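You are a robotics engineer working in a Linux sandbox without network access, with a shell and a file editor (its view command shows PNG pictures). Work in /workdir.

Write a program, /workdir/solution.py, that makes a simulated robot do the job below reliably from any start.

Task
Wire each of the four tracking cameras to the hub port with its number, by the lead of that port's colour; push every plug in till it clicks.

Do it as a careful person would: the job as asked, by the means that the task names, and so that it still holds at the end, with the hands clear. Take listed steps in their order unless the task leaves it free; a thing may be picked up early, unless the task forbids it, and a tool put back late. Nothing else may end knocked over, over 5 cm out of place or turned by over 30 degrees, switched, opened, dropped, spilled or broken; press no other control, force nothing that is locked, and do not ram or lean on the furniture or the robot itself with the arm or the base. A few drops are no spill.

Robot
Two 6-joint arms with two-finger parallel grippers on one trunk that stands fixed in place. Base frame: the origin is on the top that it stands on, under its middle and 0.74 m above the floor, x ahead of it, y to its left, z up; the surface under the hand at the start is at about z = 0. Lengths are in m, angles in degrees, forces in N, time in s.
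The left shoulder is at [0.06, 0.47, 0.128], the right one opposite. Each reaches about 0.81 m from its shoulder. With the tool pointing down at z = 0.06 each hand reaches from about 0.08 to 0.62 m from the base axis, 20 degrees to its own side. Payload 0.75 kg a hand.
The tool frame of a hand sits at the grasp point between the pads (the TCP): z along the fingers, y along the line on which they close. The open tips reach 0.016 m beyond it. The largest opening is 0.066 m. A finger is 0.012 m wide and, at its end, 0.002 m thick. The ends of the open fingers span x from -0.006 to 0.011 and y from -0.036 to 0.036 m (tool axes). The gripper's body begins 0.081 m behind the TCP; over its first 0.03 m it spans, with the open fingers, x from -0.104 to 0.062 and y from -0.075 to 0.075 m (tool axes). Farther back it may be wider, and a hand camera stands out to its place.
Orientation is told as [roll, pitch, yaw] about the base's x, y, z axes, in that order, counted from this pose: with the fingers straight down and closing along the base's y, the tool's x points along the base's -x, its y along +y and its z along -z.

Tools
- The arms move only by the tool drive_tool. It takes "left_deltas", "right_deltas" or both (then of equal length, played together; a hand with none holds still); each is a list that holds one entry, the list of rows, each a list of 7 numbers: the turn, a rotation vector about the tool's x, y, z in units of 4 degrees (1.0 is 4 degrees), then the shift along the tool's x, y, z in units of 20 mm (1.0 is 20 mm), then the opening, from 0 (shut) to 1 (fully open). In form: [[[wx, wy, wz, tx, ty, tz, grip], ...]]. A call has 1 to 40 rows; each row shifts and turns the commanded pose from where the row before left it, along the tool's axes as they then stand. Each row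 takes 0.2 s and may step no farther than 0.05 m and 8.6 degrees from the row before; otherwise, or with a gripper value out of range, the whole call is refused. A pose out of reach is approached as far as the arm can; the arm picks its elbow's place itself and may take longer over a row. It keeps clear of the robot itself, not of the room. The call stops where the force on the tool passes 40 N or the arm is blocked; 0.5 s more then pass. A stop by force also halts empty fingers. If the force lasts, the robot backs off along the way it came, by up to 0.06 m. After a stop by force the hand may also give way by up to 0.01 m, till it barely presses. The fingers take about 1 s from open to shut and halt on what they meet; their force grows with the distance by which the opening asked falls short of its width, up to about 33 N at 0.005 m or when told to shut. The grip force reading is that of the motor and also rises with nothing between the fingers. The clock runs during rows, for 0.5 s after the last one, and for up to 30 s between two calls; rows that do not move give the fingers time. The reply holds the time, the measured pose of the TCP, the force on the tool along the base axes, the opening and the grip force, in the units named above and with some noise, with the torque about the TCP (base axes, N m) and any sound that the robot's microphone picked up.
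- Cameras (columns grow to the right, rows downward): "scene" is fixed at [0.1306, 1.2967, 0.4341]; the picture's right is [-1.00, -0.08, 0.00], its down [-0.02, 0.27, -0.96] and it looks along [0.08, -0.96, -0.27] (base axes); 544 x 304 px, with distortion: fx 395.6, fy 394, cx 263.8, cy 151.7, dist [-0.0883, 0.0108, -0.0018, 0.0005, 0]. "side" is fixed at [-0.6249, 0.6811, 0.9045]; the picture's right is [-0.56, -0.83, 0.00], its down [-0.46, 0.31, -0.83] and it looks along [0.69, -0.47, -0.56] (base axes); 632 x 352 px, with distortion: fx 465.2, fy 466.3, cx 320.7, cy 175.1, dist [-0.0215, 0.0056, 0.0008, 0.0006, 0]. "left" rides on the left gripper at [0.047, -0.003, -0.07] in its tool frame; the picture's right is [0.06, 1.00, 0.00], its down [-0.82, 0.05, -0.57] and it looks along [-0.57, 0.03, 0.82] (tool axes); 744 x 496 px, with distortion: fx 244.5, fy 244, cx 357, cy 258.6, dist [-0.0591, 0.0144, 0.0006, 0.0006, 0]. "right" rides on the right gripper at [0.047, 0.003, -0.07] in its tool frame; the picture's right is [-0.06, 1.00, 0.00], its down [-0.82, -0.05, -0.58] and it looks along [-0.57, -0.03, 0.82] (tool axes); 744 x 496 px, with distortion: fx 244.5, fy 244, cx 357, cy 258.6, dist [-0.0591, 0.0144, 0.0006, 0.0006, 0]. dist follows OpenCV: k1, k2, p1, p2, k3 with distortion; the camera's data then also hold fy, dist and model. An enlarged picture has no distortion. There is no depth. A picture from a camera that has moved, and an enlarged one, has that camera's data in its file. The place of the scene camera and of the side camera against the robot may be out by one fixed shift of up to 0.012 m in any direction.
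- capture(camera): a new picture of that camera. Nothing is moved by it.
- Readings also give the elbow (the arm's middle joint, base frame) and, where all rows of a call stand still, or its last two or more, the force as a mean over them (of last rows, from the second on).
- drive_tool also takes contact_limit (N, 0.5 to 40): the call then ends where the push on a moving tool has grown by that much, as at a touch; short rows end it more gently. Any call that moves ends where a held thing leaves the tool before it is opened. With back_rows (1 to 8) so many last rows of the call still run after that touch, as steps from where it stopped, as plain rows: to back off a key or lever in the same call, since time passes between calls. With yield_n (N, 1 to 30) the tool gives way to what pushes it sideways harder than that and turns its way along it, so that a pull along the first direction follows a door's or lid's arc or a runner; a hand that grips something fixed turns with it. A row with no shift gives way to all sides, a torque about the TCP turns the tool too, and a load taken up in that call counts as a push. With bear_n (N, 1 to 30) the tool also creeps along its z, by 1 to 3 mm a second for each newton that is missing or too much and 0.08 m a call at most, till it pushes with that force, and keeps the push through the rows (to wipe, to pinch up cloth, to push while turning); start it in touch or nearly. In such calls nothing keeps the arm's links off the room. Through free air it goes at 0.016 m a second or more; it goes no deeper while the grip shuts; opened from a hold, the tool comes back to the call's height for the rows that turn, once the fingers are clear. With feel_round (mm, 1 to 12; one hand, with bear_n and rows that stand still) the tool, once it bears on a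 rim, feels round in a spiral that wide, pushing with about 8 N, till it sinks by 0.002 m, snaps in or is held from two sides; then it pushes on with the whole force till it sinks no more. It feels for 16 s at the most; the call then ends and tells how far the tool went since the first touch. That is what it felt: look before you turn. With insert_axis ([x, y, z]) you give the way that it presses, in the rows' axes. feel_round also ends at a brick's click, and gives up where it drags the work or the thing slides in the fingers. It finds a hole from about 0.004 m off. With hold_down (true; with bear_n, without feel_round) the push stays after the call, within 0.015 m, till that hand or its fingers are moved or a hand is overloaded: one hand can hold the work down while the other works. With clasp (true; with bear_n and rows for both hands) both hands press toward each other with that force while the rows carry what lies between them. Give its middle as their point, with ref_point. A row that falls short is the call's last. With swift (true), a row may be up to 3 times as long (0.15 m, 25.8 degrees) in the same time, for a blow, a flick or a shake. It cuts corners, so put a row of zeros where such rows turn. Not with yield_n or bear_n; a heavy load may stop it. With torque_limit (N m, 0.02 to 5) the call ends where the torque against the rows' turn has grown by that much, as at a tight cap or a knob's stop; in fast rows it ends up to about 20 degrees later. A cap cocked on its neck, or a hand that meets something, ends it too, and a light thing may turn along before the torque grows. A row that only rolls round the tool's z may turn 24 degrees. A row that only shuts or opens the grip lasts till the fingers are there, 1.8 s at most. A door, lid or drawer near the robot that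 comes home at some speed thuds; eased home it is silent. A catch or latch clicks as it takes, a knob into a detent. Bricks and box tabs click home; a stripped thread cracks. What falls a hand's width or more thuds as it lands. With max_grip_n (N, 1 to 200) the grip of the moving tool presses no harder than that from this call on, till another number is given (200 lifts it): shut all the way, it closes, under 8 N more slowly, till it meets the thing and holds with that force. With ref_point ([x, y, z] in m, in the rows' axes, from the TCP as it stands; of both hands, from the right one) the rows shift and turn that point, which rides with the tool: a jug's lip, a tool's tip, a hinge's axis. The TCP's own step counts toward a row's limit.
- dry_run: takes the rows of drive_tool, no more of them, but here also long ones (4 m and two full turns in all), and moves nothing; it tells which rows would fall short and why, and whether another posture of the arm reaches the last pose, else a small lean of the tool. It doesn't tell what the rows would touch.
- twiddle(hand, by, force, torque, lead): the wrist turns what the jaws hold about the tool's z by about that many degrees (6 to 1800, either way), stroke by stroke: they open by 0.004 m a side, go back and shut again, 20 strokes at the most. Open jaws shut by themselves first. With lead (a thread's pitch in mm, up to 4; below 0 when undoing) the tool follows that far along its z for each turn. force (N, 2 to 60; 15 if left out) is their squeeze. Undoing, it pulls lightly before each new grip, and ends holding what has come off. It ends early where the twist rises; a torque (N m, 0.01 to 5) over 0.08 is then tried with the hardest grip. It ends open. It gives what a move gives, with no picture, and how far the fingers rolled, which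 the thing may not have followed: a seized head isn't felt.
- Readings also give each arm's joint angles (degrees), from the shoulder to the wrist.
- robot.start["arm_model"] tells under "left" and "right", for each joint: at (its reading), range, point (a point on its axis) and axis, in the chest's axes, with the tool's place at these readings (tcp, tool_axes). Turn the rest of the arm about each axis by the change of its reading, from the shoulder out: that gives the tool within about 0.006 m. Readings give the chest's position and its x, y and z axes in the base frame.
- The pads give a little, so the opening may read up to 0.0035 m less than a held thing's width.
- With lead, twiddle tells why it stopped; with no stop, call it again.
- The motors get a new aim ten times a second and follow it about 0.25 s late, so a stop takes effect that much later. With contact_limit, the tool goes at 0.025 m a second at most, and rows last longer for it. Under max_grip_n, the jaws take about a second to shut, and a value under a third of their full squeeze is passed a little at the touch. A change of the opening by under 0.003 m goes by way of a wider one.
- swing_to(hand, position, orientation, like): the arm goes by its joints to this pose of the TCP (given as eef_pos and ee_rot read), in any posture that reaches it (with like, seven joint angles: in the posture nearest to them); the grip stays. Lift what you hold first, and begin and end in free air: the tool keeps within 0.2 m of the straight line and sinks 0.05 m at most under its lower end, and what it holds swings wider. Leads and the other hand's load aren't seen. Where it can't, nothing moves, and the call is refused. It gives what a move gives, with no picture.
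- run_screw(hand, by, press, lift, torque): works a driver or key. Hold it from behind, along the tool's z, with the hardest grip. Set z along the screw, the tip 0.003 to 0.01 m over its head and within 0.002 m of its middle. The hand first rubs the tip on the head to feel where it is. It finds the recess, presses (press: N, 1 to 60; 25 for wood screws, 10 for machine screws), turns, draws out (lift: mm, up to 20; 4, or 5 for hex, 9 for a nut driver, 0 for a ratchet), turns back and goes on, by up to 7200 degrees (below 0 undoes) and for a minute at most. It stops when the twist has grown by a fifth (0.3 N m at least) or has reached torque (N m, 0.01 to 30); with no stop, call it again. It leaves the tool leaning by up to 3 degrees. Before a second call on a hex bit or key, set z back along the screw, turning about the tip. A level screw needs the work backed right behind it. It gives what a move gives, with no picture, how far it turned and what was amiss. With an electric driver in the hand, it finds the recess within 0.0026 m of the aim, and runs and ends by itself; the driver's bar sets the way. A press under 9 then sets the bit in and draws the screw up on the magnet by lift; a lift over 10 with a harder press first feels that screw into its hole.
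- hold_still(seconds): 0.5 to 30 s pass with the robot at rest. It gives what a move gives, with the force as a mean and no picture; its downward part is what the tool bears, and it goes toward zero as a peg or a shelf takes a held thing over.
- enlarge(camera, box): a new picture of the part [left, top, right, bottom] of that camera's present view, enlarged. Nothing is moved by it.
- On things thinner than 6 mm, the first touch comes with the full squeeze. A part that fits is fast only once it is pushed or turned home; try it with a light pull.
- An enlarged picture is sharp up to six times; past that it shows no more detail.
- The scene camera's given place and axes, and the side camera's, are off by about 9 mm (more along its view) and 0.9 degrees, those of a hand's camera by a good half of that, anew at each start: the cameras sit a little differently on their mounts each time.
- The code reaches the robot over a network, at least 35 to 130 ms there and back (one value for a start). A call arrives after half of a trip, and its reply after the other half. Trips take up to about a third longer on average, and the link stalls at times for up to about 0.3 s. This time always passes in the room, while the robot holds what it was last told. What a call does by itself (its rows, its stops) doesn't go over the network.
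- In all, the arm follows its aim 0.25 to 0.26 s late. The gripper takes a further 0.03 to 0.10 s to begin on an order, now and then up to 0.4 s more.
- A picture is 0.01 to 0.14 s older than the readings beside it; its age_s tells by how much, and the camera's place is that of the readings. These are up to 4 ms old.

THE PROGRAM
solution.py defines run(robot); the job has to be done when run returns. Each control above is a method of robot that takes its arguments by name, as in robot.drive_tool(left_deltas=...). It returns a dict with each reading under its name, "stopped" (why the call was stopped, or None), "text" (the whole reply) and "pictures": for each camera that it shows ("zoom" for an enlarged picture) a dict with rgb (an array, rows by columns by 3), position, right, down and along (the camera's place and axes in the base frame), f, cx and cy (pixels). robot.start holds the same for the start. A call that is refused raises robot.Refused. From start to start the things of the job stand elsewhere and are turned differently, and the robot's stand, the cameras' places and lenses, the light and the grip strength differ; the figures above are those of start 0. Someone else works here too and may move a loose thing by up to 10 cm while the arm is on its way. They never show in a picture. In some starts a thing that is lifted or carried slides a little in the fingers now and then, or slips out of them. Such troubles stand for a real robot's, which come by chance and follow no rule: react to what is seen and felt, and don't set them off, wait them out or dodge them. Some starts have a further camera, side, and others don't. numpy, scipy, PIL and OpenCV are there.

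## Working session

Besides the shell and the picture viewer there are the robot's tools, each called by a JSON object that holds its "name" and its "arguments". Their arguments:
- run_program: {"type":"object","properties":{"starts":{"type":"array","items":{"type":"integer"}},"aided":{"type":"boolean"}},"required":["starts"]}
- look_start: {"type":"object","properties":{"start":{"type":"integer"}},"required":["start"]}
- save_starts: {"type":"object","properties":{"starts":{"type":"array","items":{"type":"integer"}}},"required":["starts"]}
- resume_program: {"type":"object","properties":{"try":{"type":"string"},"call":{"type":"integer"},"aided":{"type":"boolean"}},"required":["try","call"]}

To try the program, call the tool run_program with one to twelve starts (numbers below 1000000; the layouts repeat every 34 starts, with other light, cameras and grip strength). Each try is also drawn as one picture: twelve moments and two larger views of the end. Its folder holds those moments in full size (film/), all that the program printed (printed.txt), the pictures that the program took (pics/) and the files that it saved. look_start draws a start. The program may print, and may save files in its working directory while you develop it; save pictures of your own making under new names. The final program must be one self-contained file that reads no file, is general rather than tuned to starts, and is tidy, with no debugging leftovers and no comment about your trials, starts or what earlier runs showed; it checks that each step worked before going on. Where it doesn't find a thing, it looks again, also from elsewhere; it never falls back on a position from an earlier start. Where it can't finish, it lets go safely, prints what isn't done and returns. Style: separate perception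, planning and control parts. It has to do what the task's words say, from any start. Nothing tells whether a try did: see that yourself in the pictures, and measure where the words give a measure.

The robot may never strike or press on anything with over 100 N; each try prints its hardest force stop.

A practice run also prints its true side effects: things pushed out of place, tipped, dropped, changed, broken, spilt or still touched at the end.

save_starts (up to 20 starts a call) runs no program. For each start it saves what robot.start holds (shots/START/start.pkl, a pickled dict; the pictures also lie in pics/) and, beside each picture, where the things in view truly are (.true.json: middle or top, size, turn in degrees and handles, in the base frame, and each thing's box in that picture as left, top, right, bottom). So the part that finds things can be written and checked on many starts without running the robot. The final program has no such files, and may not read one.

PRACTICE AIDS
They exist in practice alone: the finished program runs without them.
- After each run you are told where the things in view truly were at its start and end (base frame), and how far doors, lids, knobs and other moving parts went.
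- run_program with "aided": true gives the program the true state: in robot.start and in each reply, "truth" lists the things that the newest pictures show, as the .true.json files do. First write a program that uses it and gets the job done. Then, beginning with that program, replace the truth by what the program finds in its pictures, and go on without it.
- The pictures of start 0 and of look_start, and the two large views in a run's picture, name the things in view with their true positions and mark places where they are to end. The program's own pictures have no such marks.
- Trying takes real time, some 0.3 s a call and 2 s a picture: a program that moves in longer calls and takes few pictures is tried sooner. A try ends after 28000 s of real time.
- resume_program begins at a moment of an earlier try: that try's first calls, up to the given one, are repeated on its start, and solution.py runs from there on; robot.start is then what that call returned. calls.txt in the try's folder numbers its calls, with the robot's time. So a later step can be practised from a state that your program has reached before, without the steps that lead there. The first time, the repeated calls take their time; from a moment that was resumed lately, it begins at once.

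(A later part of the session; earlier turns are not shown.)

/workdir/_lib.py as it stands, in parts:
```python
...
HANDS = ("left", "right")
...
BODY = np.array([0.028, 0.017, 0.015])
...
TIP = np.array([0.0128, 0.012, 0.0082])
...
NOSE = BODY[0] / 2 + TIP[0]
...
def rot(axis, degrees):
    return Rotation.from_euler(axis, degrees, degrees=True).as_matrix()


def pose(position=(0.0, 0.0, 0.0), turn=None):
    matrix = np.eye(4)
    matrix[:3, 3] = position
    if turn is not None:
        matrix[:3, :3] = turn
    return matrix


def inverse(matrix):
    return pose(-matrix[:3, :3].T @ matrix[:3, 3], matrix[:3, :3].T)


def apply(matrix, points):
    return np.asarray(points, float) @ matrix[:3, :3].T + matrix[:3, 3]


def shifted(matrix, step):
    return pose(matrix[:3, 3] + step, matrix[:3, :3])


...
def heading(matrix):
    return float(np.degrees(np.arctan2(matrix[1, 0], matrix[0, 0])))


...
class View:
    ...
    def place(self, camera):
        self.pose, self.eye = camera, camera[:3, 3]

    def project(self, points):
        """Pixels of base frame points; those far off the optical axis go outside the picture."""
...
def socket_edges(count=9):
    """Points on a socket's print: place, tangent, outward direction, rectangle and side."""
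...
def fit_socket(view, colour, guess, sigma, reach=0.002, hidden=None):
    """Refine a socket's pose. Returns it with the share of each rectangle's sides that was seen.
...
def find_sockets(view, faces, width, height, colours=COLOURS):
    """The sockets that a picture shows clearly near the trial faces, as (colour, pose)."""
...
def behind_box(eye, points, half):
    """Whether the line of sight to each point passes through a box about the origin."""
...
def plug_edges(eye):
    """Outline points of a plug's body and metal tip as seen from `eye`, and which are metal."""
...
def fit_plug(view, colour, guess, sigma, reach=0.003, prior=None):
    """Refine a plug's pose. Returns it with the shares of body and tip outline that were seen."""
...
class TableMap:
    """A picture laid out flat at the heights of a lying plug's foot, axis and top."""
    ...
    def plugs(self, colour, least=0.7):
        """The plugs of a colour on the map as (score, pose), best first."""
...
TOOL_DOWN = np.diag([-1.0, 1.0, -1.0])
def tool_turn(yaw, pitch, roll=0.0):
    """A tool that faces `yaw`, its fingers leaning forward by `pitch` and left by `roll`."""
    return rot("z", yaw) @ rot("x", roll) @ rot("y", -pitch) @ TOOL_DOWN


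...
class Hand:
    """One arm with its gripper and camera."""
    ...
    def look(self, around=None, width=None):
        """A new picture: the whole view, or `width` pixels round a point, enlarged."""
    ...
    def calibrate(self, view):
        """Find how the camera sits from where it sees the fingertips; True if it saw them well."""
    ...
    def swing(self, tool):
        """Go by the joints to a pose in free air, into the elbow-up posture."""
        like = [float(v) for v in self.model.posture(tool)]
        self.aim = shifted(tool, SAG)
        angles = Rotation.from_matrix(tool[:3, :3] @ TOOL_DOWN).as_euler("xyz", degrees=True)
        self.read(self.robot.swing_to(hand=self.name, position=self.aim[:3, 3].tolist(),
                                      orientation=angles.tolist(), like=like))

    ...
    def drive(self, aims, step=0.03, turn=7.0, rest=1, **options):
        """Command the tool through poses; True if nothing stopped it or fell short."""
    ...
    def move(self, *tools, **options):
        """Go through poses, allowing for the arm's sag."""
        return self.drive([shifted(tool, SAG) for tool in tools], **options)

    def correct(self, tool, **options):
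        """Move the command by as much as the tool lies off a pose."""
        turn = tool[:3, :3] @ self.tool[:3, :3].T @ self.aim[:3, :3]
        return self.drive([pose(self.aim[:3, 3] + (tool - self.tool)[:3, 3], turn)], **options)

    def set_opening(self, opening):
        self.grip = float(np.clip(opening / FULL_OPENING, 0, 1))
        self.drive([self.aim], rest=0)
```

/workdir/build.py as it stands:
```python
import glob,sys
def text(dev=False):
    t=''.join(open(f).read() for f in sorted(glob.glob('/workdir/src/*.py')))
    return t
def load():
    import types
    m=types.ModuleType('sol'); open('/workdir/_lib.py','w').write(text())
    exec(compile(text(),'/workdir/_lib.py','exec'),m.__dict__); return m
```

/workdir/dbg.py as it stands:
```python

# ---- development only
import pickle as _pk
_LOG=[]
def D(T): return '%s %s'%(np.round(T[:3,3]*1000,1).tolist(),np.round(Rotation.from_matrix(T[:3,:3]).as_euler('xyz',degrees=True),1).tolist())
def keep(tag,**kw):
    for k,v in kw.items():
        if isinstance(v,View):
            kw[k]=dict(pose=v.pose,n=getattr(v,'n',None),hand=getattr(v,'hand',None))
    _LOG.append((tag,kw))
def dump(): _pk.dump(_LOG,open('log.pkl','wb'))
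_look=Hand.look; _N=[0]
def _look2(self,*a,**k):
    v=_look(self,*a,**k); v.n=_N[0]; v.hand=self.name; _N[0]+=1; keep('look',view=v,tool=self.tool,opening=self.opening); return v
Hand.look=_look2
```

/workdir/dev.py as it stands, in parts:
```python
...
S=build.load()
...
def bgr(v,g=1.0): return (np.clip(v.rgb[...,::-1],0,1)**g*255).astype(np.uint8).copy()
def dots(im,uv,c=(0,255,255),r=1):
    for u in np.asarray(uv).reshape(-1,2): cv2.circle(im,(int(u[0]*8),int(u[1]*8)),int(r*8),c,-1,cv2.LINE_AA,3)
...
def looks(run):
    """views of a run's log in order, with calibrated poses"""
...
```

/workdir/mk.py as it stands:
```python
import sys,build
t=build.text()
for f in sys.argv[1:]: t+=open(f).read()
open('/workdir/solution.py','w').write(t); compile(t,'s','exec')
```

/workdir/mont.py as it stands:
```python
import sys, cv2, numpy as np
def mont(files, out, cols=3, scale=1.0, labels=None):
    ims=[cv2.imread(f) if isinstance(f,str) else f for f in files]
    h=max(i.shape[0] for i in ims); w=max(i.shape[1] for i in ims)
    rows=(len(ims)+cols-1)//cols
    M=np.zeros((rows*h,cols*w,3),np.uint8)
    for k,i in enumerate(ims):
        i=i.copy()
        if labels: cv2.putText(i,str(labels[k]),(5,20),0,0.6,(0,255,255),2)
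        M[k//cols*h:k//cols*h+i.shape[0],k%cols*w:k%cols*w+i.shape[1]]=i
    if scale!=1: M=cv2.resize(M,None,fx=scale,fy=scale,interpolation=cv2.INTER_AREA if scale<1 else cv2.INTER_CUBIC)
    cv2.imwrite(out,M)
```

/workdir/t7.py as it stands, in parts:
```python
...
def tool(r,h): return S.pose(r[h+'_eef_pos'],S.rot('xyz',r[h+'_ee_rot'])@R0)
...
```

```bash
cd /workdir && cat > x2.py <<'EOF'
def grasp_pose(plug,pitch,tips=0.001):
    R=tool_turn(heading(plug),pitch)
    low=-(R@np.array([0.008,0,0.0165]))[2]
    drop=low+tips-BODY[2]/2
    return pose(plug[:3,3]-R[:,2]*drop/-R[2,2],R)
def spot(v,colour,near,rad=0.1):
    f=TableMap(v,pose([near[0],near[1],near[2]-BODY[2]/2]),(rad,rad)).plugs(colour)
    sc,g=f[0]
    p,seen=fit_plug(v,colour,g,[0.02]*3+[4,4,8])
    p,seen=fit_plug(v,colour,p,[0.02]*3+[4,4,8],prior=pose(p[:3,3],g[:3,:3]),reach=0.0015)
    print('  spot',round(sc,2),D(g),'->',D(p),np.round(seen,2)); keep('plug',view=v,plug=p,colour=colour)
    return p
def inhand(h,v,colour,held):
    best=None
    for dx,dz in ((0,0),(0.003,0),(-0.003,0),(0,0.003),(0,-0.003)):
        g=h.tool@held@pose([dx,0,dz])
        p,seen=fit_plug(v,colour,g,[0.005,0.002,0.005,2,6,2])
        if best is None or sum(seen)>sum(best[1]): best=(p,seen)
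    keep('plug',view=v,plug=best[0],colour=colour)
    print('  held',D(inverse(h.tool)@best[0]),np.round(best[1],2))
    return inverse(h.tool)@best[0]
def hider(v,plug):
    inv=inverse(plug); eye=apply(inv,v.eye)
    def hidden(pts):
        q=apply(inv,pts)
        c=np.array([BODY[0]/2+TIP[0]/2,0,0])
        k=(eye[0]-0.0)/(eye[0]-q[:,0])
        y=eye[1]+(q[:,1]-eye[1])*k
        return behind_box(eye,q,BODY/2+0.001)|behind_box(eye-c,q-c,TIP/2+0.001)|(np.abs(y)>0.0078)
    return hidden
def run(robot):
  try:
    h=Hand(robot,'left'); colour='green'
    h.swing(pose([0.2,0.3,0.24],tool_turn(0,10)))
    h.drive([h.aim]); v=h.look(); print(h.calibrate(v),D(inverse(h.told_mount)@h.mount))
    plug=TableMap(v,pose([0.2,0.3,0]),(0.15,0.25)).plugs(colour)[0][1]; print('plug',D(plug))
    h.move(pose([0.24,0.25,0.17],tool_turn(0,42))); v=h.look()
    f=find_sockets(v,[pose([x,v.eye[1],0.038],rot('z',a)) for x in np.arange(0.30,0.58,0.02) for a in (-7,7)],0.42,0.05,[colour])
    T=max((T for c,T in f),key=lambda T:T[1,3])
    h.move(pose([T[0,3]-0.06,T[1,3],0.055],tool_turn(0,25)),rest=2); v=h.look()
    sock=find_sockets(v,[pose([T[0,3]+d,T[1,3],T[2,3]]) for d in np.arange(-0.03,0.031,0.01)],0.04,0.04,[colour])[0][1]
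    v=h.look(sock[:3,3],250); sock,seen=fit_socket(v,colour,sock,[0.01]*3+[5]*3); print('socket',D(sock),seen.round(1).tolist())
    g=grasp_pose(plug,25)
    h.grip=0.6
    h.move(shifted(h.tool,[-0.02,0,0.08]),shifted(g,[0,0,0.12]),shifted(g,[0,0,0.07])); v=h.look(); plug=spot(v,colour,plug[:3,3])
    g=grasp_pose(plug,25); h.grip=0.5
    h.correct(shifted(g,[0,0,0.025]),rest=2); v=h.look(); plug=spot(v,colour,plug[:3,3],0.05)
    g=grasp_pose(plug,25); print('off',np.round((h.tool-g)[:3,3]*1000,1))
    h.correct(shifted(g,[0,0,0.008]),step=0.01); print('off',np.round((h.tool-g)[:3,3]*1000,1))
    h.correct(shifted(g,[0,0,0.001]),step=0.01); print('off',np.round((h.tool-g)[:3,3]*1000,1),h.reply['left_wrist_force'])
    v=h.look(); 
    held=inverse(h.tool)@plug; held=pose([held[0,3],0,held[2,3]],tool_turn(0,25).T)
    h.set_opening(0); print(h.reply['text']); print('expect',D(held))
    v=h.look(); held=inhand(h,v,colour,held)
    h.drive([shifted(h.aim,[0,0,0.05])])
    def at(gap): return sock@pose([-gap-NOSE,0,0])@inverse(held)
    h.move(shifted(at(0.06),[0,0,0.03]),at(0.06),at(0.04),rest=2)
    for gap in (0.03,0.022,0.016,0.011,0.007,0.004,None):
        v=h.look(apply(h.tool@held,[0.02,0,0]),300); held=inhand(h,v,colour,held)
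        s2,seen=fit_socket(v,colour,sock,[0.002,0.004,0.004,1,1,1],hidden=hider(v,h.tool@held)); keep('socket',view=v,socket=s2)
        print('  sock',D(s2),seen.round(1).tolist())
        if seen.sum()>3: sock=s2
        print('rel',D(inverse(sock)@h.tool@held@pose([NOSE,0,0])),'cmd-meas',np.round((h.aim-h.tool)[:3,3]*1000,1),h.reply['left_wrist_force'])
        if gap: h.correct(at(gap),step=0.01,rest=2)
    axis=h.tool[:3,:3].T@sock[:3,0]
    for k in range(6):
        h.drive([shifted(h.aim,sock[:3,0]*0.004)],rest=1)
        print('push',D(inverse(sock)@h.tool@held@pose([NOSE,0,0])),h.reply['left_wrist_force'],h.reply['stopped'],[k for k in h.reply if 'sound' in k])
        if 'click' in h.reply['text'] or h.reply['stopped']: print(h.reply['text']); break
    v=h.look(apply(h.tool@held,[0.02,0,0]),300); held=inhand(h,v,colour,held)
    h.set_opening(0.03); h.drive([shifted(h.aim,[-0.015,0,0.05])]); h.look()
  finally: dump()
EOF
python3 mk.py dbg.py x2.py
```

```text
(no output)
```

{"name": "run_program", "arguments": {"starts": [1]}}

```text
start 1: the program ran to its end; ended at 43 s after 42 calls; force stops 0; side effects: none; picture: runs/009_start1/film.png
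truly, at the start (base frame, m): blue lead middle [0.194, -0.16, 0.005]; blue plug middle [0.191, 0.158, 0.008], turned -10.0 degrees; blue plug middle [0.243, -0.477, 0.008], turned -169.0 degrees; red lead middle [0.149, -0.022, 0.003]; red plug middle [0.124, 0.296, 0.008], turned 3.0 degrees; red plug middle [0.166, -0.34, 0.008], turned -177.0 degrees; green lead middle [0.3, 0.088, 0.003]; green plug middle [0.293, 0.409, 0.008], turned 1.0 degrees; green plug middle [0.309, -0.233, 0.008], turned -179.0 degrees; yellow lead middle [0.359, -0.059, 0.003]; yellow plug middle [0.366, 0.263, 0.008], turned -1.0 degrees; yellow plug middle [0.351, -0.38, 0.008], turned 179.0 degrees
truly, at the end (base frame, m): blue lead middle [0.194, -0.16, 0.005]; blue plug middle [0.191, 0.158, 0.008], turned -10.0 degrees; blue plug middle [0.243, -0.477, 0.008], turned -169.0 degrees; red lead middle [0.149, -0.022, 0.003]; red plug middle [0.124, 0.296, 0.008], turned 3.0 degrees; red plug middle [0.166, -0.34, 0.008], turned -177.0 degrees; green lead middle [0.266, 0.081, 0.007]; green plug middle [0.361, 0.315, 0.034], turned -89.0 degrees; green plug middle [0.31, -0.231, 0.008], turned -175.0 degrees; yellow lead middle [0.359, -0.059, 0.003]; yellow plug middle [0.366, 0.263, 0.008], turned -1.0 degrees; yellow plug middle [0.351, -0.38, 0.008], turned 179.0 degrees
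 turn about the tool's z of: [310.0, -30.0]
chest position: [0.0001, -0.0, 0.1279]
chest axes: [[1.0, 0.0, 0.0001], [0.0, 1.0, 0.0001], [-0.0001, -0.0001, 1.0]]
expect [1.5, 0.0, 15.3] [180.0, -25.0, 180.0]
  held [0.5, 0.1, 14.1] [-179.4, -26.3, -179.9] [0.64 1.  ]
  held [0.8, 0.2, 13.2] [-178.4, -26.5, 179.2] [0.85 1.  ]
  sock [375.1, 321.8, 30.1] [-0.0, 3.0, 0.9] [[1.0, 0.0, 0.9, 0.9], [1.0, 1.0, 1.0, 1.0], [1.0, 1.0, 1.0, 1.0]]
rel [-45.1, 4.6, 2.0] [1.4, 0.4, 0.8] cmd-meas [ 4.2 -4.5  5.1] [-6.2, 3.3, 0.6]
  held [0.9, 0.2, 13.1] [-178.4, -26.6, 179.2] [0.91 1.  ]
  sock [375.5, 321.5, 30.9] [-0.0, 3.1, 0.9] [[0.0, 0.0, 1.0, 0.0], [1.0, 1.0, 1.0, 1.0], [1.0, 1.0, 1.0, 1.0]]
rel [-30.9, -0.5, -0.2] [-0.2, 0.4, 0.2] cmd-meas [ 4.5 -3.5  4.3] [-6.5, 2.2, 0.7]
  held [0.8, 0.2, 13.3] [-178.6, -26.4, 179.3] [0.74 1.  ]
  sock [375.4, 321.4, 31.2] [-0.1, 3.9, 0.9] [[0.0, 0.0, 1.0, 0.0], [0.9, 1.0, 1.0, 0.0], [1.0, 1.0, 1.0, 1.0]]
rel [-22.6, -0.2, -0.9] [-0.3, -1.0, 0.1] cmd-meas [ 5.4 -3.2  4.6] [-6.3, 3.3, 0.7]
  held [1.0, 0.1, 13.5] [-179.4, -22.4, 179.4] [0.66 1.  ]
  sock [375.6, 321.1, 31.3] [-0.2, 4.3, 0.9] [[0.0, 0.0, 1.0, 0.0], [0.8, 0.8, 1.0, 0.0], [0.6, 0.6, 1.0, 0.0]]
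rel [-15.2, -0.7, 1.1] [-0.6, -4.6, -0.5] cmd-meas [ 4.2 -2.6  5. ] [-6.0, 2.3, -0.6]
  held [1.0, 0.3, 13.5] [-178.6, -22.4, 179.1] [0.68 0.96]
  sock [374.6, 319.5, 31.4] [-0.3, 4.8, 1.1] [[0.0, 0.0, 0.9, 0.0], [0.4, 0.3, 0.9, 0.0], [0.4, 1.0, 1.0, 0.0]]
rel [-10.2, 2.3, -0.1] [0.9, -0.4, 0.4] cmd-meas [ 4.5 -2.9  5. ] [-6.2, 3.4, -0.4]
  held [0.8, 0.2, 13.9] [-178.9, -21.0, 179.4] [0.7  0.59]
  sock [374.9, 319.2, 31.5] [-0.4, 5.3, 1.1] [[0.0, 0.0, 0.9, 0.0], [0.7, 0.7, 1.0, 0.0], [0.3, 0.3, 1.0, 0.0]]
rel [-7.2, 0.4, -0.0] [-0.1, -1.8, -0.5] cmd-meas [ 4.6 -3.3  5. ] [-5.8, 2.5, -0.4]
  held [-0.3, 0.5, 11.7] [-178.1, -14.4, 178.0] [0.52 0.97]
  sock [375.5, 318.6, 31.4] [-0.3, 4.6, 1.0] [[0.0, 0.0, 0.9, 0.0], [0.3, 0.3, 1.0, 0.0], [0.0, 0.0, 0.0, 0.0]]
rel [-4.7, -0.6, 4.9] [0.3, -6.7, 1.6] cmd-meas [ 5.4 -1.6  5.6] [-6.3, 2.7, -0.1]
push [-1.0, 0.7, 4.8] [0.4, -6.6, 1.5] [-6.8, 2.7, 0.0] None []
push [2.5, -0.1, 5.3] [0.3, -6.7, 1.6] [-8.5, 3.0, 2.2] None []
push [5.9, 0.2, 5.7] [0.3, -6.6, 1.7] [-9.5, 3.5, 2.8] None []
push [7.5, -0.0, 5.5] [0.4, -6.3, 1.6] [-13.8, 4.7, 7.6] None []
push [10.3, -0.3, 3.4] [0.6, -6.0, 1.6] [-17.1, 6.6, 7.3] None []
push [13.8, -0.2, 3.6] [0.6, -6.0, 1.5] [-13.8, 3.2, 5.9] None []
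  held [-0.6, 0.7, 6.0] [-177.0, -19.3, 176.2] [0.28 0.4 ]
```

```bash
cd /workdir && head -c 3000 runs/009_start1/printed.txt; ls runs/009_start1/pics/*.png; cat > show.py <<'EOF'
from dev import *
import sys
run=sys.argv[1]; sel=eval(sys.argv[2]) if len(sys.argv)>2 else None
log,get=looks(run)
ims={}
for tag,kw in log:
    if 'view' not in kw: continue
    n=kw['view']['n']
    if sel is not None and n not in sel: continue
    if n not in ims:
        v=get(kw['view']); ims[n]=(v,bgr(v,0.7))
    v,im=ims[n]; v.place(kw['view']['pose'])
    if tag=='plug':
        p=kw['plug']; pts,_,_,_=S.plug_edges(S.apply(S.inverse(p),v.eye)); dots(im,v.project(S.apply(p,pts)),(255,0,255),0.8)
    if tag=='socket':
        dots(im,v.project(S.apply(kw['socket'],S.socket_edges()[0])),(0,255,255),0.8)
cols=int(sys.argv[3]) if len(sys.argv)>3 else 3
sc=float(sys.argv[4]) if len(sys.argv)>4 else 0.8
mont([cv2.resize(ims[n][1],(744,496)) for n in sorted(ims)],'v/a.png',cols,sc,['%d %s'%(n,ims[n][0].file.split('/')[-1]) for n in sorted(ims)])
EOF
python3 show.py runs/009_start1 'range(4,20)' 3 0.8
```

```text
True [2.2, -0.2, 2.7] [0.0, 0.0, 0.3]
plug [277.6, 404.0, 7.5] [0.0, 0.0, 91.3]
socket [374.9, 321.4, 30.6] [-0.1, 2.7, 1.0] [[1.0, 1.0, 1.0, 1.0], [1.0, 1.0, 1.0, 1.0], [1.0, 1.0, 1.0, 0.9]]
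  spot 1.0 [283.3, 405.9, 7.5] [0.0, 0.0, 93.0] -> [283.6, 411.4, -0.6] [2.2, 0.4, 92.2] [0.85 1.  ]
  spot 1.0 [286.8, 417.3, -0.6] [0.0, 0.0, 93.1] -> [286.5, 412.6, 3.7] [2.0, 0.6, 92.5] [0.89 1.  ]
off [-4.6 -1.9 19.1]
off [1.8 0.8 7.9]
off [1.1 1.1 2.7] [1.0, -1.2, 6.1]
time: 18.0
left_eef_pos: [0.2837, 0.4077, 0.0178]
left_ee_rot: [0.5, -25.4, 92.3]
left_wrist_force: [-4.4, -1.9, 11.3]
left_mean force: [-3.38, -1.8, 10.32]
left_wrist_torque: [0.09, 0.37, 0.06]
left_opening: 0.016
left_gripper_force: 32.5
left_joint angles: [32.8, 3.0, 0.0, 135.9, -23.8, 59.0, 140.8]
left_elbow: [0.1233, 0.4289, 0.4239]
right_eef_pos: [0.3071, -0.1751, 0.2826]
right_ee_rot: [-0.8, 0.8, 0.3]
right_wrist_force: [-1.2, 0.3, -0.2]
right_mean force: [-0.16, 0.37, -0.01]
right_wrist_torque: [-0.01, -0.03, -0.01]
right_opening: 0.0659
right_gripper_force: 0.1
right_joint angles: [50.0, 7.0, 0.0, 70.7, 0.1, 103.4, 49.6]
right_elbow: [0.122, -0.397, 0.4191]
left joints allow a turn about the tool's z of: [310.0, -30.0]
chest position: [0.0001, -0.0, 0.1279]
chest axes: [[1.0, 0.0, 0.0001], [0.0, 1.0, 0.0001], [-0.0001, -0.0001, 1.0]]
expect [1.5, 0.0, 15.3] [180.0, -25.0, 180.0]
  held [0.5, 0.1, 14.1] [-179.4, -26.3, -179.9] [0.64 1.  ]
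  held [0.8, 0.2, 13.2] [-178.4, -26.5, 179.2] [0.85 1.  ]
  sock [375.1, 321.8, 30.1] [-0.0, 3.0, 0.9] [[1.0, 0.0, 0.9, 0.9], [1.0, 1.0, 1.0, 1.0], [1.0, 1.0, 1.0, 1.0]]
rel [-45.1, 4.6, 2.0] [1.4, 0.4, 0.8] cmd-meas [ 4.2 -4.5  5.1] [-6.2, 3.3, 0.6]
  held [0.9, 0.2, 13.1] [-178.4, -26.6, 179.2] [0.91 1.  ]
  sock [375.5, 321.5, 30.9] [-0.0, 3.1, 0.9] [[0.0, 0.0, 1.0, 0.0], [1.0, 1.0, 1.0, 1.0], [1.0, 1.0, 1.0, 1.0]]
rel [-30.9, -0.5, -0.2] [-0.2, 0.4, 0.2] cmd-meas [ 4.5 -3.5  4.3] [-6.5, 2.2, 0.7]
  held [0.8, 0.2, 13.3] [-178.6, -26.4, 179.3] [0.74 1.  ]
  sock [375.4, 321.4, 31.2] [-0.1, 3.9, 0.9] [[0.0, 0.0, 1.0, 0.0], [0.9, 1.0, 1.0, 0.0], [1.0, 1.0, 1.0, 1.0]]
rel [-22.6, -0.2, -0.9] [-0.3, -1.0, 0.1] cmd-meas [ 5.4 -3.2  4.6] [-6.3, 3.3, 0.7]
  held [1.0, 0.1, 13.5] [-179.4, -22.4, 179.4] [0.66 1.  ]
  sock [375.6, 321.1, 31.3] [-0.2, 4.3, 0.9] [[0.0, 0.0, 1.0, 0.0], [0.8, 0.8, 1.0, 0.0], [0.6, 0.6, 1.0, 0.0]]
rel [-15.2, -0.7, 1.1] [-0.6, -4.6, -0.5] cmd-meas [ 4.2 -2.6  5. ] [-6.0, 2.3, -0.6]
  held [1.0, 0.3, 13.5] [-178.6, -22.4, 179.1] [0.68 0.96]
  sock [374.6, 319.5, 31.4] [-0.3, 4.8, 1.1] [[0.0, 0.0, 0.9, 0.0], [0.4, 0.3, 0.9, 0.0], [0.4, 1.0, 1.0, 0.0]]
rel [-10.2, 2.3, -0.1] [0.9, -0.4, 0.4] cmd-meas [ 4.5 -2.9  5. ] [-6.2, 3.4, -0.4]
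  held [0.8, 0.2, 13.9] [-178.9, -21.0, 179.4] [0.7  0.59]
  sock [374.9, 319.2, 31.5] [-0.4, 5.3, 1.1] [[0.0, 0.0, 0.9, 0.0], [0.7, 0.7, 1.0, 0.0], [0.3, 0.3, 1.0, 0.0]]
rel [-7.2, 0.4, -0.0] [-0.1, -1.8, -0.5] cmd-meas [ 4.6 -3.3  5. ] [-5.8, 2.5, -0.4]
  held [-0.3, 0.5, 11.7] [-178.1, -14.4,runs/009_start1/pics/000_left.png
runs/009_start1/pics/000_right.png
runs/009_start1/pics/000_scene.png
runs/009_start1/pics/000_side.png
runs/009_start1/pics/003_left.png
runs/009_start1/pics/006_left.png
runs/009_start1/pics/008_left.png
runs/009_start1/pics/009_zoom.png
runs/009_start1/pics/012_left.png
runs/009_start1/pics/014_left.png
runs/009_start1/pics/017_left.png
runs/009_start1/pics/020_left.png
runs/009_start1/pics/024_zoom.png
runs/009_start1/pics/026_zoom.png
runs/009_start1/pics/028_zoom.png
runs/009_start1/pics/030_zoom.png
runs/009_start1/pics/033_zoom.png
runs/009_start1/pics/035_zoom.png
runs/009_start1/pics/037_zoom.png
runs/009_start1/pics/045_zoom.png
runs/009_start1/pics/049_left.png
```

View /workdir/v/a.png

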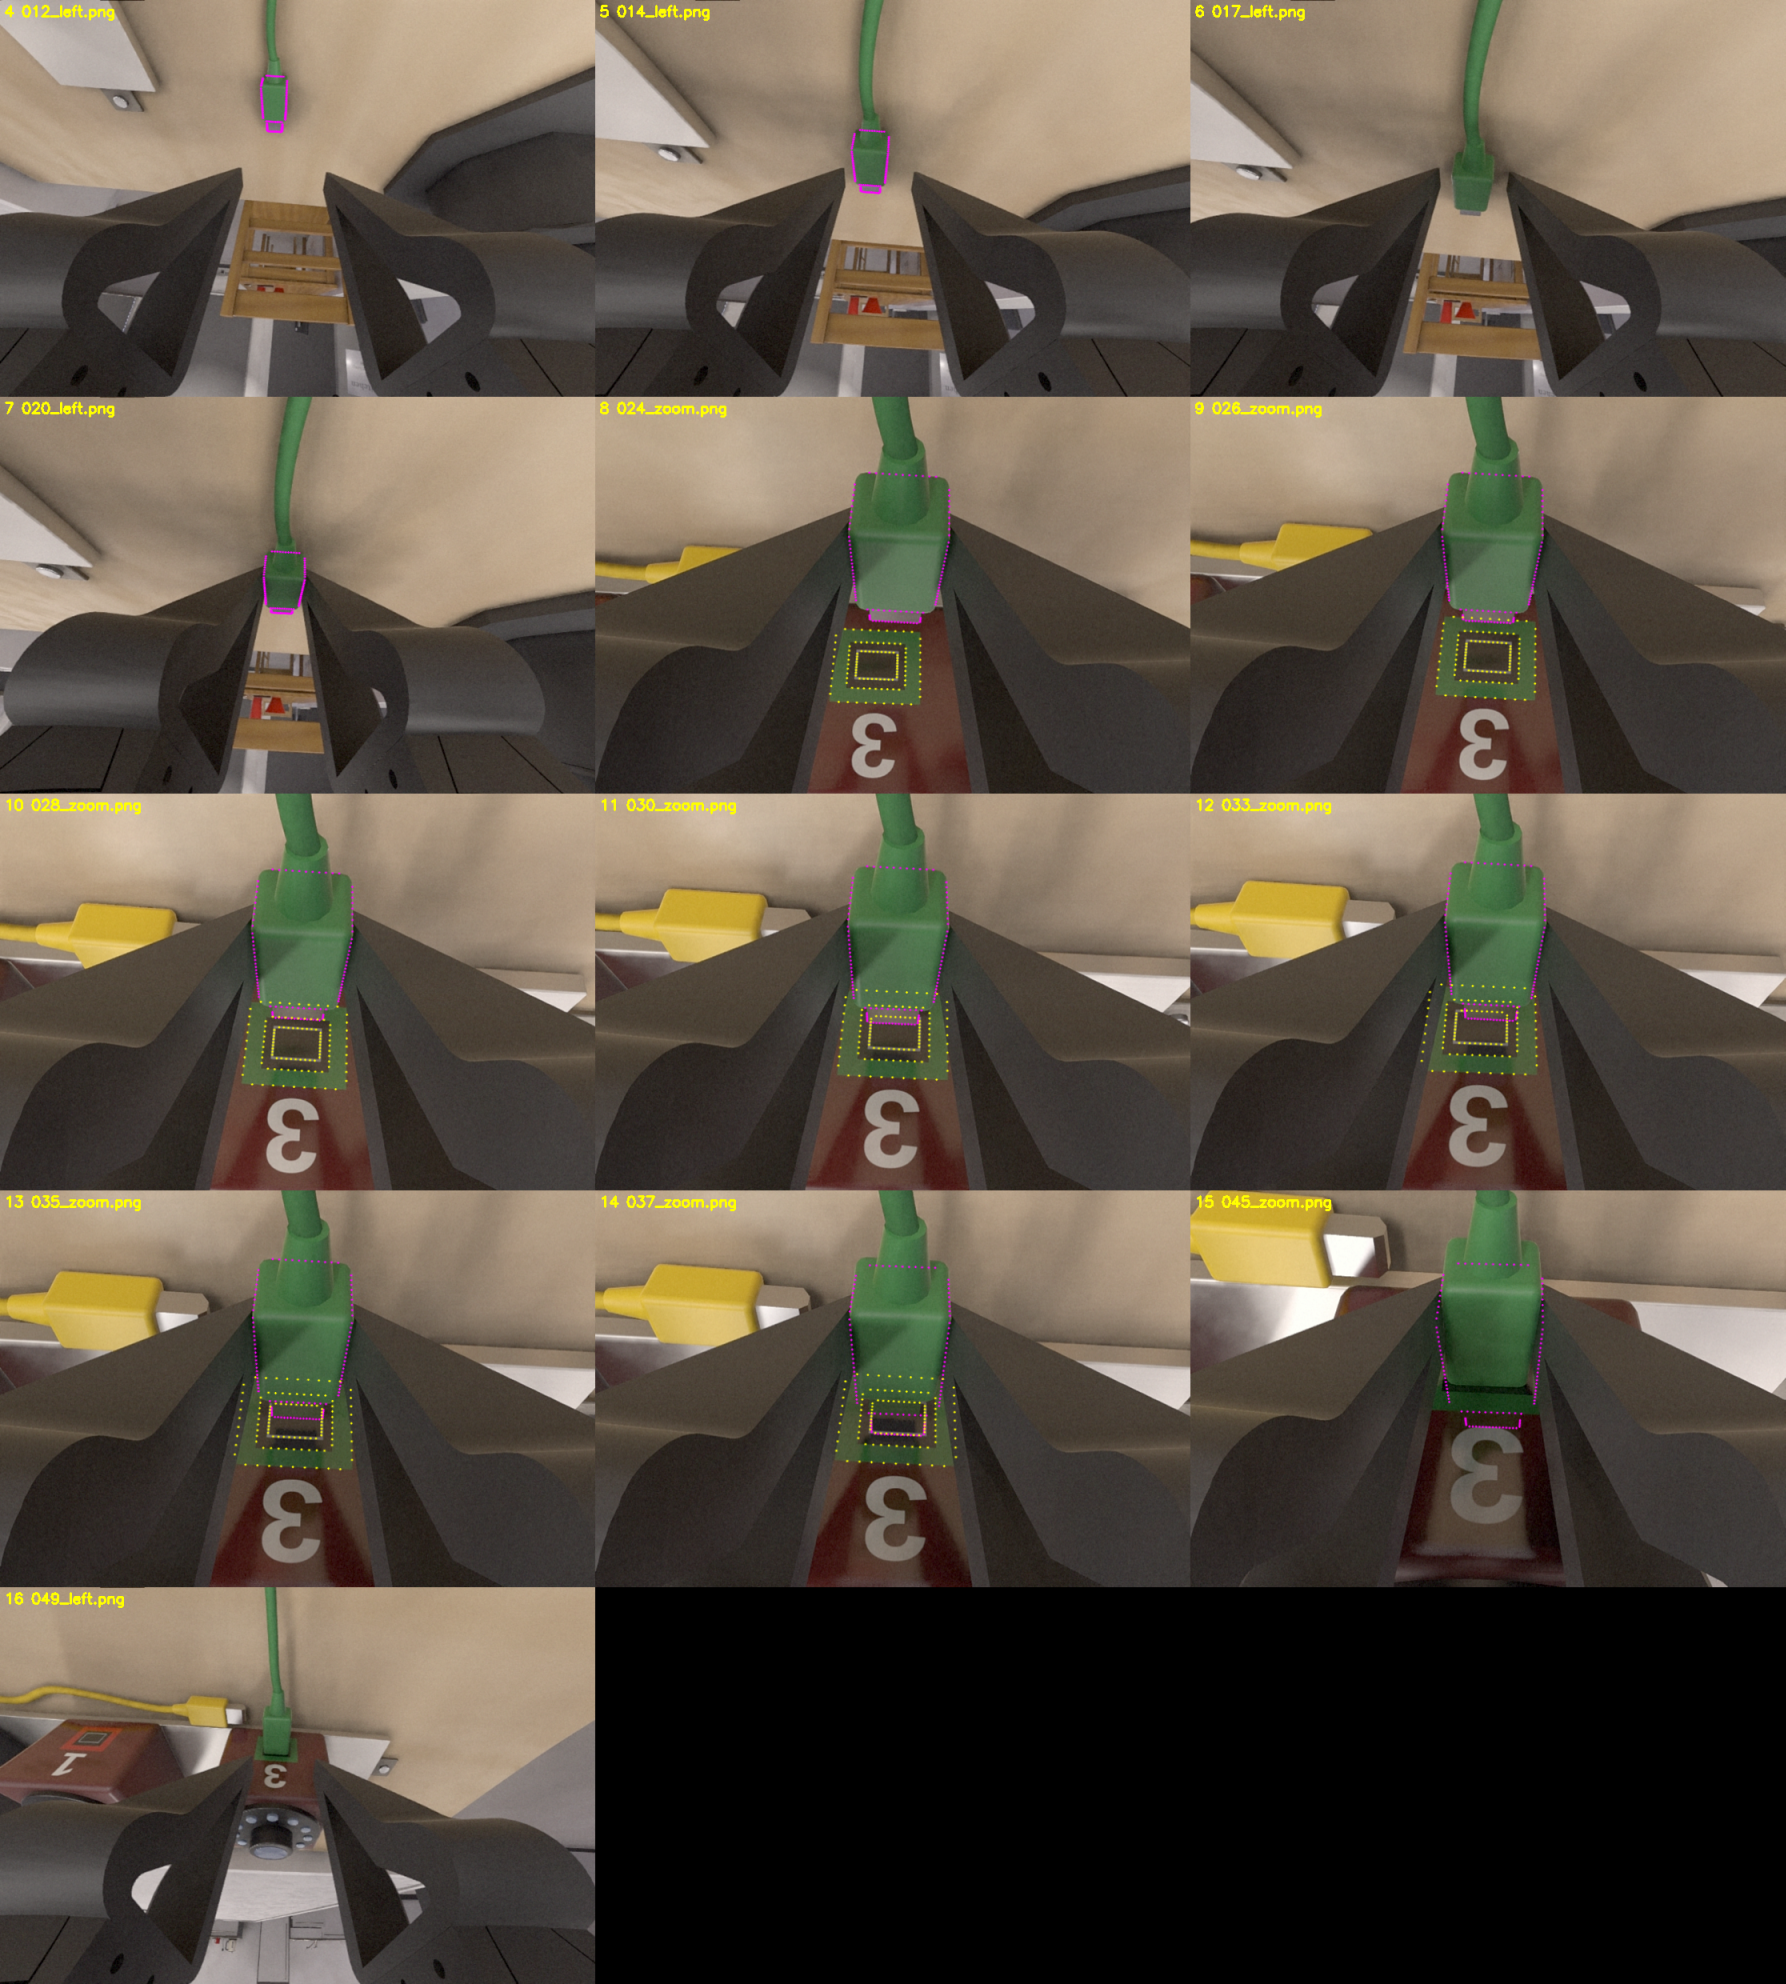

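```bash
cd /workdir && tail -14 runs/009_start1/calls.txt; cat > x3.py <<'EOF'
def run(robot):
    r=robot.start
    def show(tag,r): print(tag,r['left_eef_pos'],r['left_ee_rot'],r['left_wrist_force'],r['stopped'],[l for l in r['text'].split('\n') if not l.startswith(('left_','right_','chest','time','left joints'))])
    show('start',r); print(list(r.keys()))
    R=rot('xyz',r['left_ee_rot'])@TOOL_DOWN
    ax=R.T@np.array([1,0,-0.04])
    for k in range(5):
        r=robot.drive_tool(left_deltas=[[[0,0,0,*(ax*0.002/0.02).tolist(),0],[0]*7]]); show('push',r)
    robot.enlarge(camera='left',box=[220,150,520,350])
    for k in range(8):
        r=robot.drive_tool(left_deltas=[[[0,0,0,*(-ax*0.003/0.02).tolist(),0],[0]*7]]); show('pull',r)
    robot.enlarge(camera='left',box=[220,150,520,350])
EOF
python3 mk.py x3.py
```

```text
29 31.8 s drive_tool
30 31.9 s enlarge
31 33.3 s drive_tool
32 33.4 s enlarge
33 34.6 s drive_tool
34 35.6 s drive_tool
35 36.6 s drive_tool
36 37.6 s drive_tool
37 38.6 s drive_tool
38 39.6 s drive_tool
39 39.7 s enlarge
40 41.7 s drive_tool
41 42.9 s drive_tool
42 43.0 s capture
```

{"name": "resume_program", "arguments": {"try": "009_start1", "call": 38}}

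```text
start 1: the program ran to its end; ended at 53 s after 15 calls; force stops 0; side effects: tracker green lead a is still touched; picture: runs/010_start1/film.png
truly, at the start (base frame, m): blue lead middle [0.194, -0.16, 0.005]; blue plug middle [0.191, 0.158, 0.008], turned -10.0 degrees; blue plug middle [0.243, -0.477, 0.008], turned -169.0 degrees; red lead middle [0.149, -0.022, 0.003]; red plug middle [0.124, 0.296, 0.008], turned 3.0 degrees; red plug middle [0.166, -0.34, 0.008], turned -177.0 degrees; green lead middle [0.3, 0.088, 0.003]; green plug middle [0.293, 0.409, 0.008], turned 1.0 degrees; green plug middle [0.309, -0.233, 0.008], turned -179.0 degrees; yellow lead middle [0.359, -0.059, 0.003]; yellow plug middle [0.366, 0.263, 0.008], turned -1.0 degrees; yellow plug middle [0.351, -0.38, 0.008], turned 179.0 degrees
truly, at the end (base frame, m): blue lead middle [0.194, -0.16, 0.005]; blue plug middle [0.191, 0.158, 0.008], turned -10.0 degrees; blue plug middle [0.243, -0.477, 0.008], turned -169.0 degrees; red lead middle [0.149, -0.022, 0.003]; red plug middle [0.124, 0.296, 0.008], turned 3.0 degrees; red plug middle [0.166, -0.34, 0.008], turned -177.0 degrees; green lead middle [0.266, 0.081, 0.006]; green plug middle [0.36, 0.315, 0.033], turned -90.0 degrees; green plug middle [0.31, -0.231, 0.008], turned -175.0 degrees; yellow lead middle [0.359, -0.059, 0.003]; yellow plug middle [0.366, 0.263, 0.008], turned -1.0 degrees; yellow plug middle [0.351, -0.38, 0.008], turned 179.0 degrees
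start [0.359, 0.3177, 0.0449] [-1.0, -15.1, 0.9] [-13.8, 4.7, 5.7] None ['heard: snap']
['stopped', 'text', 'time', 'left_eef_pos', 'left_ee_rot', 'left_wrist_force', 'left_wrist_torque', 'left_opening', 'left_gripper_force', 'left_joint angles', 'left_elbow', 'right_eef_pos', 'right_ee_rot', 'right_wrist_force', 'right_wrist_torque', 'right_opening', 'right_gripper_force', 'right_joint angles', 'right_elbow', "left joints allow a turn about the tool's z of", 'chest position', 'chest axes', 'heard', 'pictures', 'arm_model']
push [0.3594, 0.3177, 0.0448] [-1.0, -15.0, 0.8] [-18.5, 5.4, 8.5] None []
push [0.3595, 0.3177, 0.0443] [-0.9, -14.7, 0.7] [-22.4, 6.8, 10.8] None []
push [0.3597, 0.3176, 0.0438] [-0.7, -14.4, 0.6] [-24.3, 7.5, 12.1] None []
push [0.3597, 0.3178, 0.0427] [-0.6, -14.1, 0.5] [-25.6, 8.7, 13.4] None []
push [0.3598, 0.3177, 0.0426] [-0.5, -13.9, 0.5] [-27.0, 7.7, 12.0] None []
pull [0.3598, 0.3177, 0.0426] [-0.5, -13.8, 0.5] [-20.7, 5.7, 13.5] None []
pull [0.3598, 0.3177, 0.0426] [-0.6, -13.8, 0.6] [-12.1, 2.3, 13.4] None []
pull [0.3596, 0.3179, 0.0425] [-0.7, -14.3, 0.8] [-5.5, 0.6, 9.1] None []
pull [0.3595, 0.3179, 0.0424] [-0.7, -14.5, 0.9] [-0.3, -0.7, 4.5] None []
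pull [0.3594, 0.3181, 0.0423] [-0.9, -14.9, 1.1] [3.2, -1.7, 2.6] None []
pull [0.3594, 0.3181, 0.0422] [-1.1, -15.4, 1.2] [9.0, -3.9, -4.0] None []
pull [0.3593, 0.3183, 0.0421] [-1.2, -15.7, 1.2] [14.1, -4.9, -6.2] None []
pull [0.3586, 0.3187, 0.0428] [-1.3, -16.1, 1.4] [15.8, -5.9, -8.3] None []
```

```bash
cd /workdir && cat > x4.py <<'EOF'
def run(robot):
    H=[Hand(robot,n) for n in HANDS]
    for h in H: h.swing(pose([0.13,0.28*h.side,0.26],tool_turn(0,0)))
    n=[]
    for h in H:
        h.drive([h.aim]); v=h.look(); ok=h.calibrate(v); keep('table',view=v)
        h.move(pose([0.17,0.22*h.side,0.18],tool_turn(0,38))); v=h.look(); keep('rail',view=v)
        f=find_sockets(v,[pose([x,v.eye[1],0.036],rot('z',a)) for x in np.arange(0.26,0.58,0.02) for a in (-7,7)],0.42,0.05)
        keep('sockets',f=f,hand=h.name)
        x=np.median([T[0,3] for c,T in f]) if f else 0.42
        h.move(pose([x-0.08,0.3*h.side,0.2],tool_turn(0,18))); v=h.look(); keep('close',view=v)
        h.move(pose([0.13,0.35*h.side,0.26],tool_turn(0,0)))
        n.append((ok,len(f),round(float(x),2)))
    print(n); dump()
EOF
python3 mk.py dbg.py x4.py
```

```text
(no output)
```

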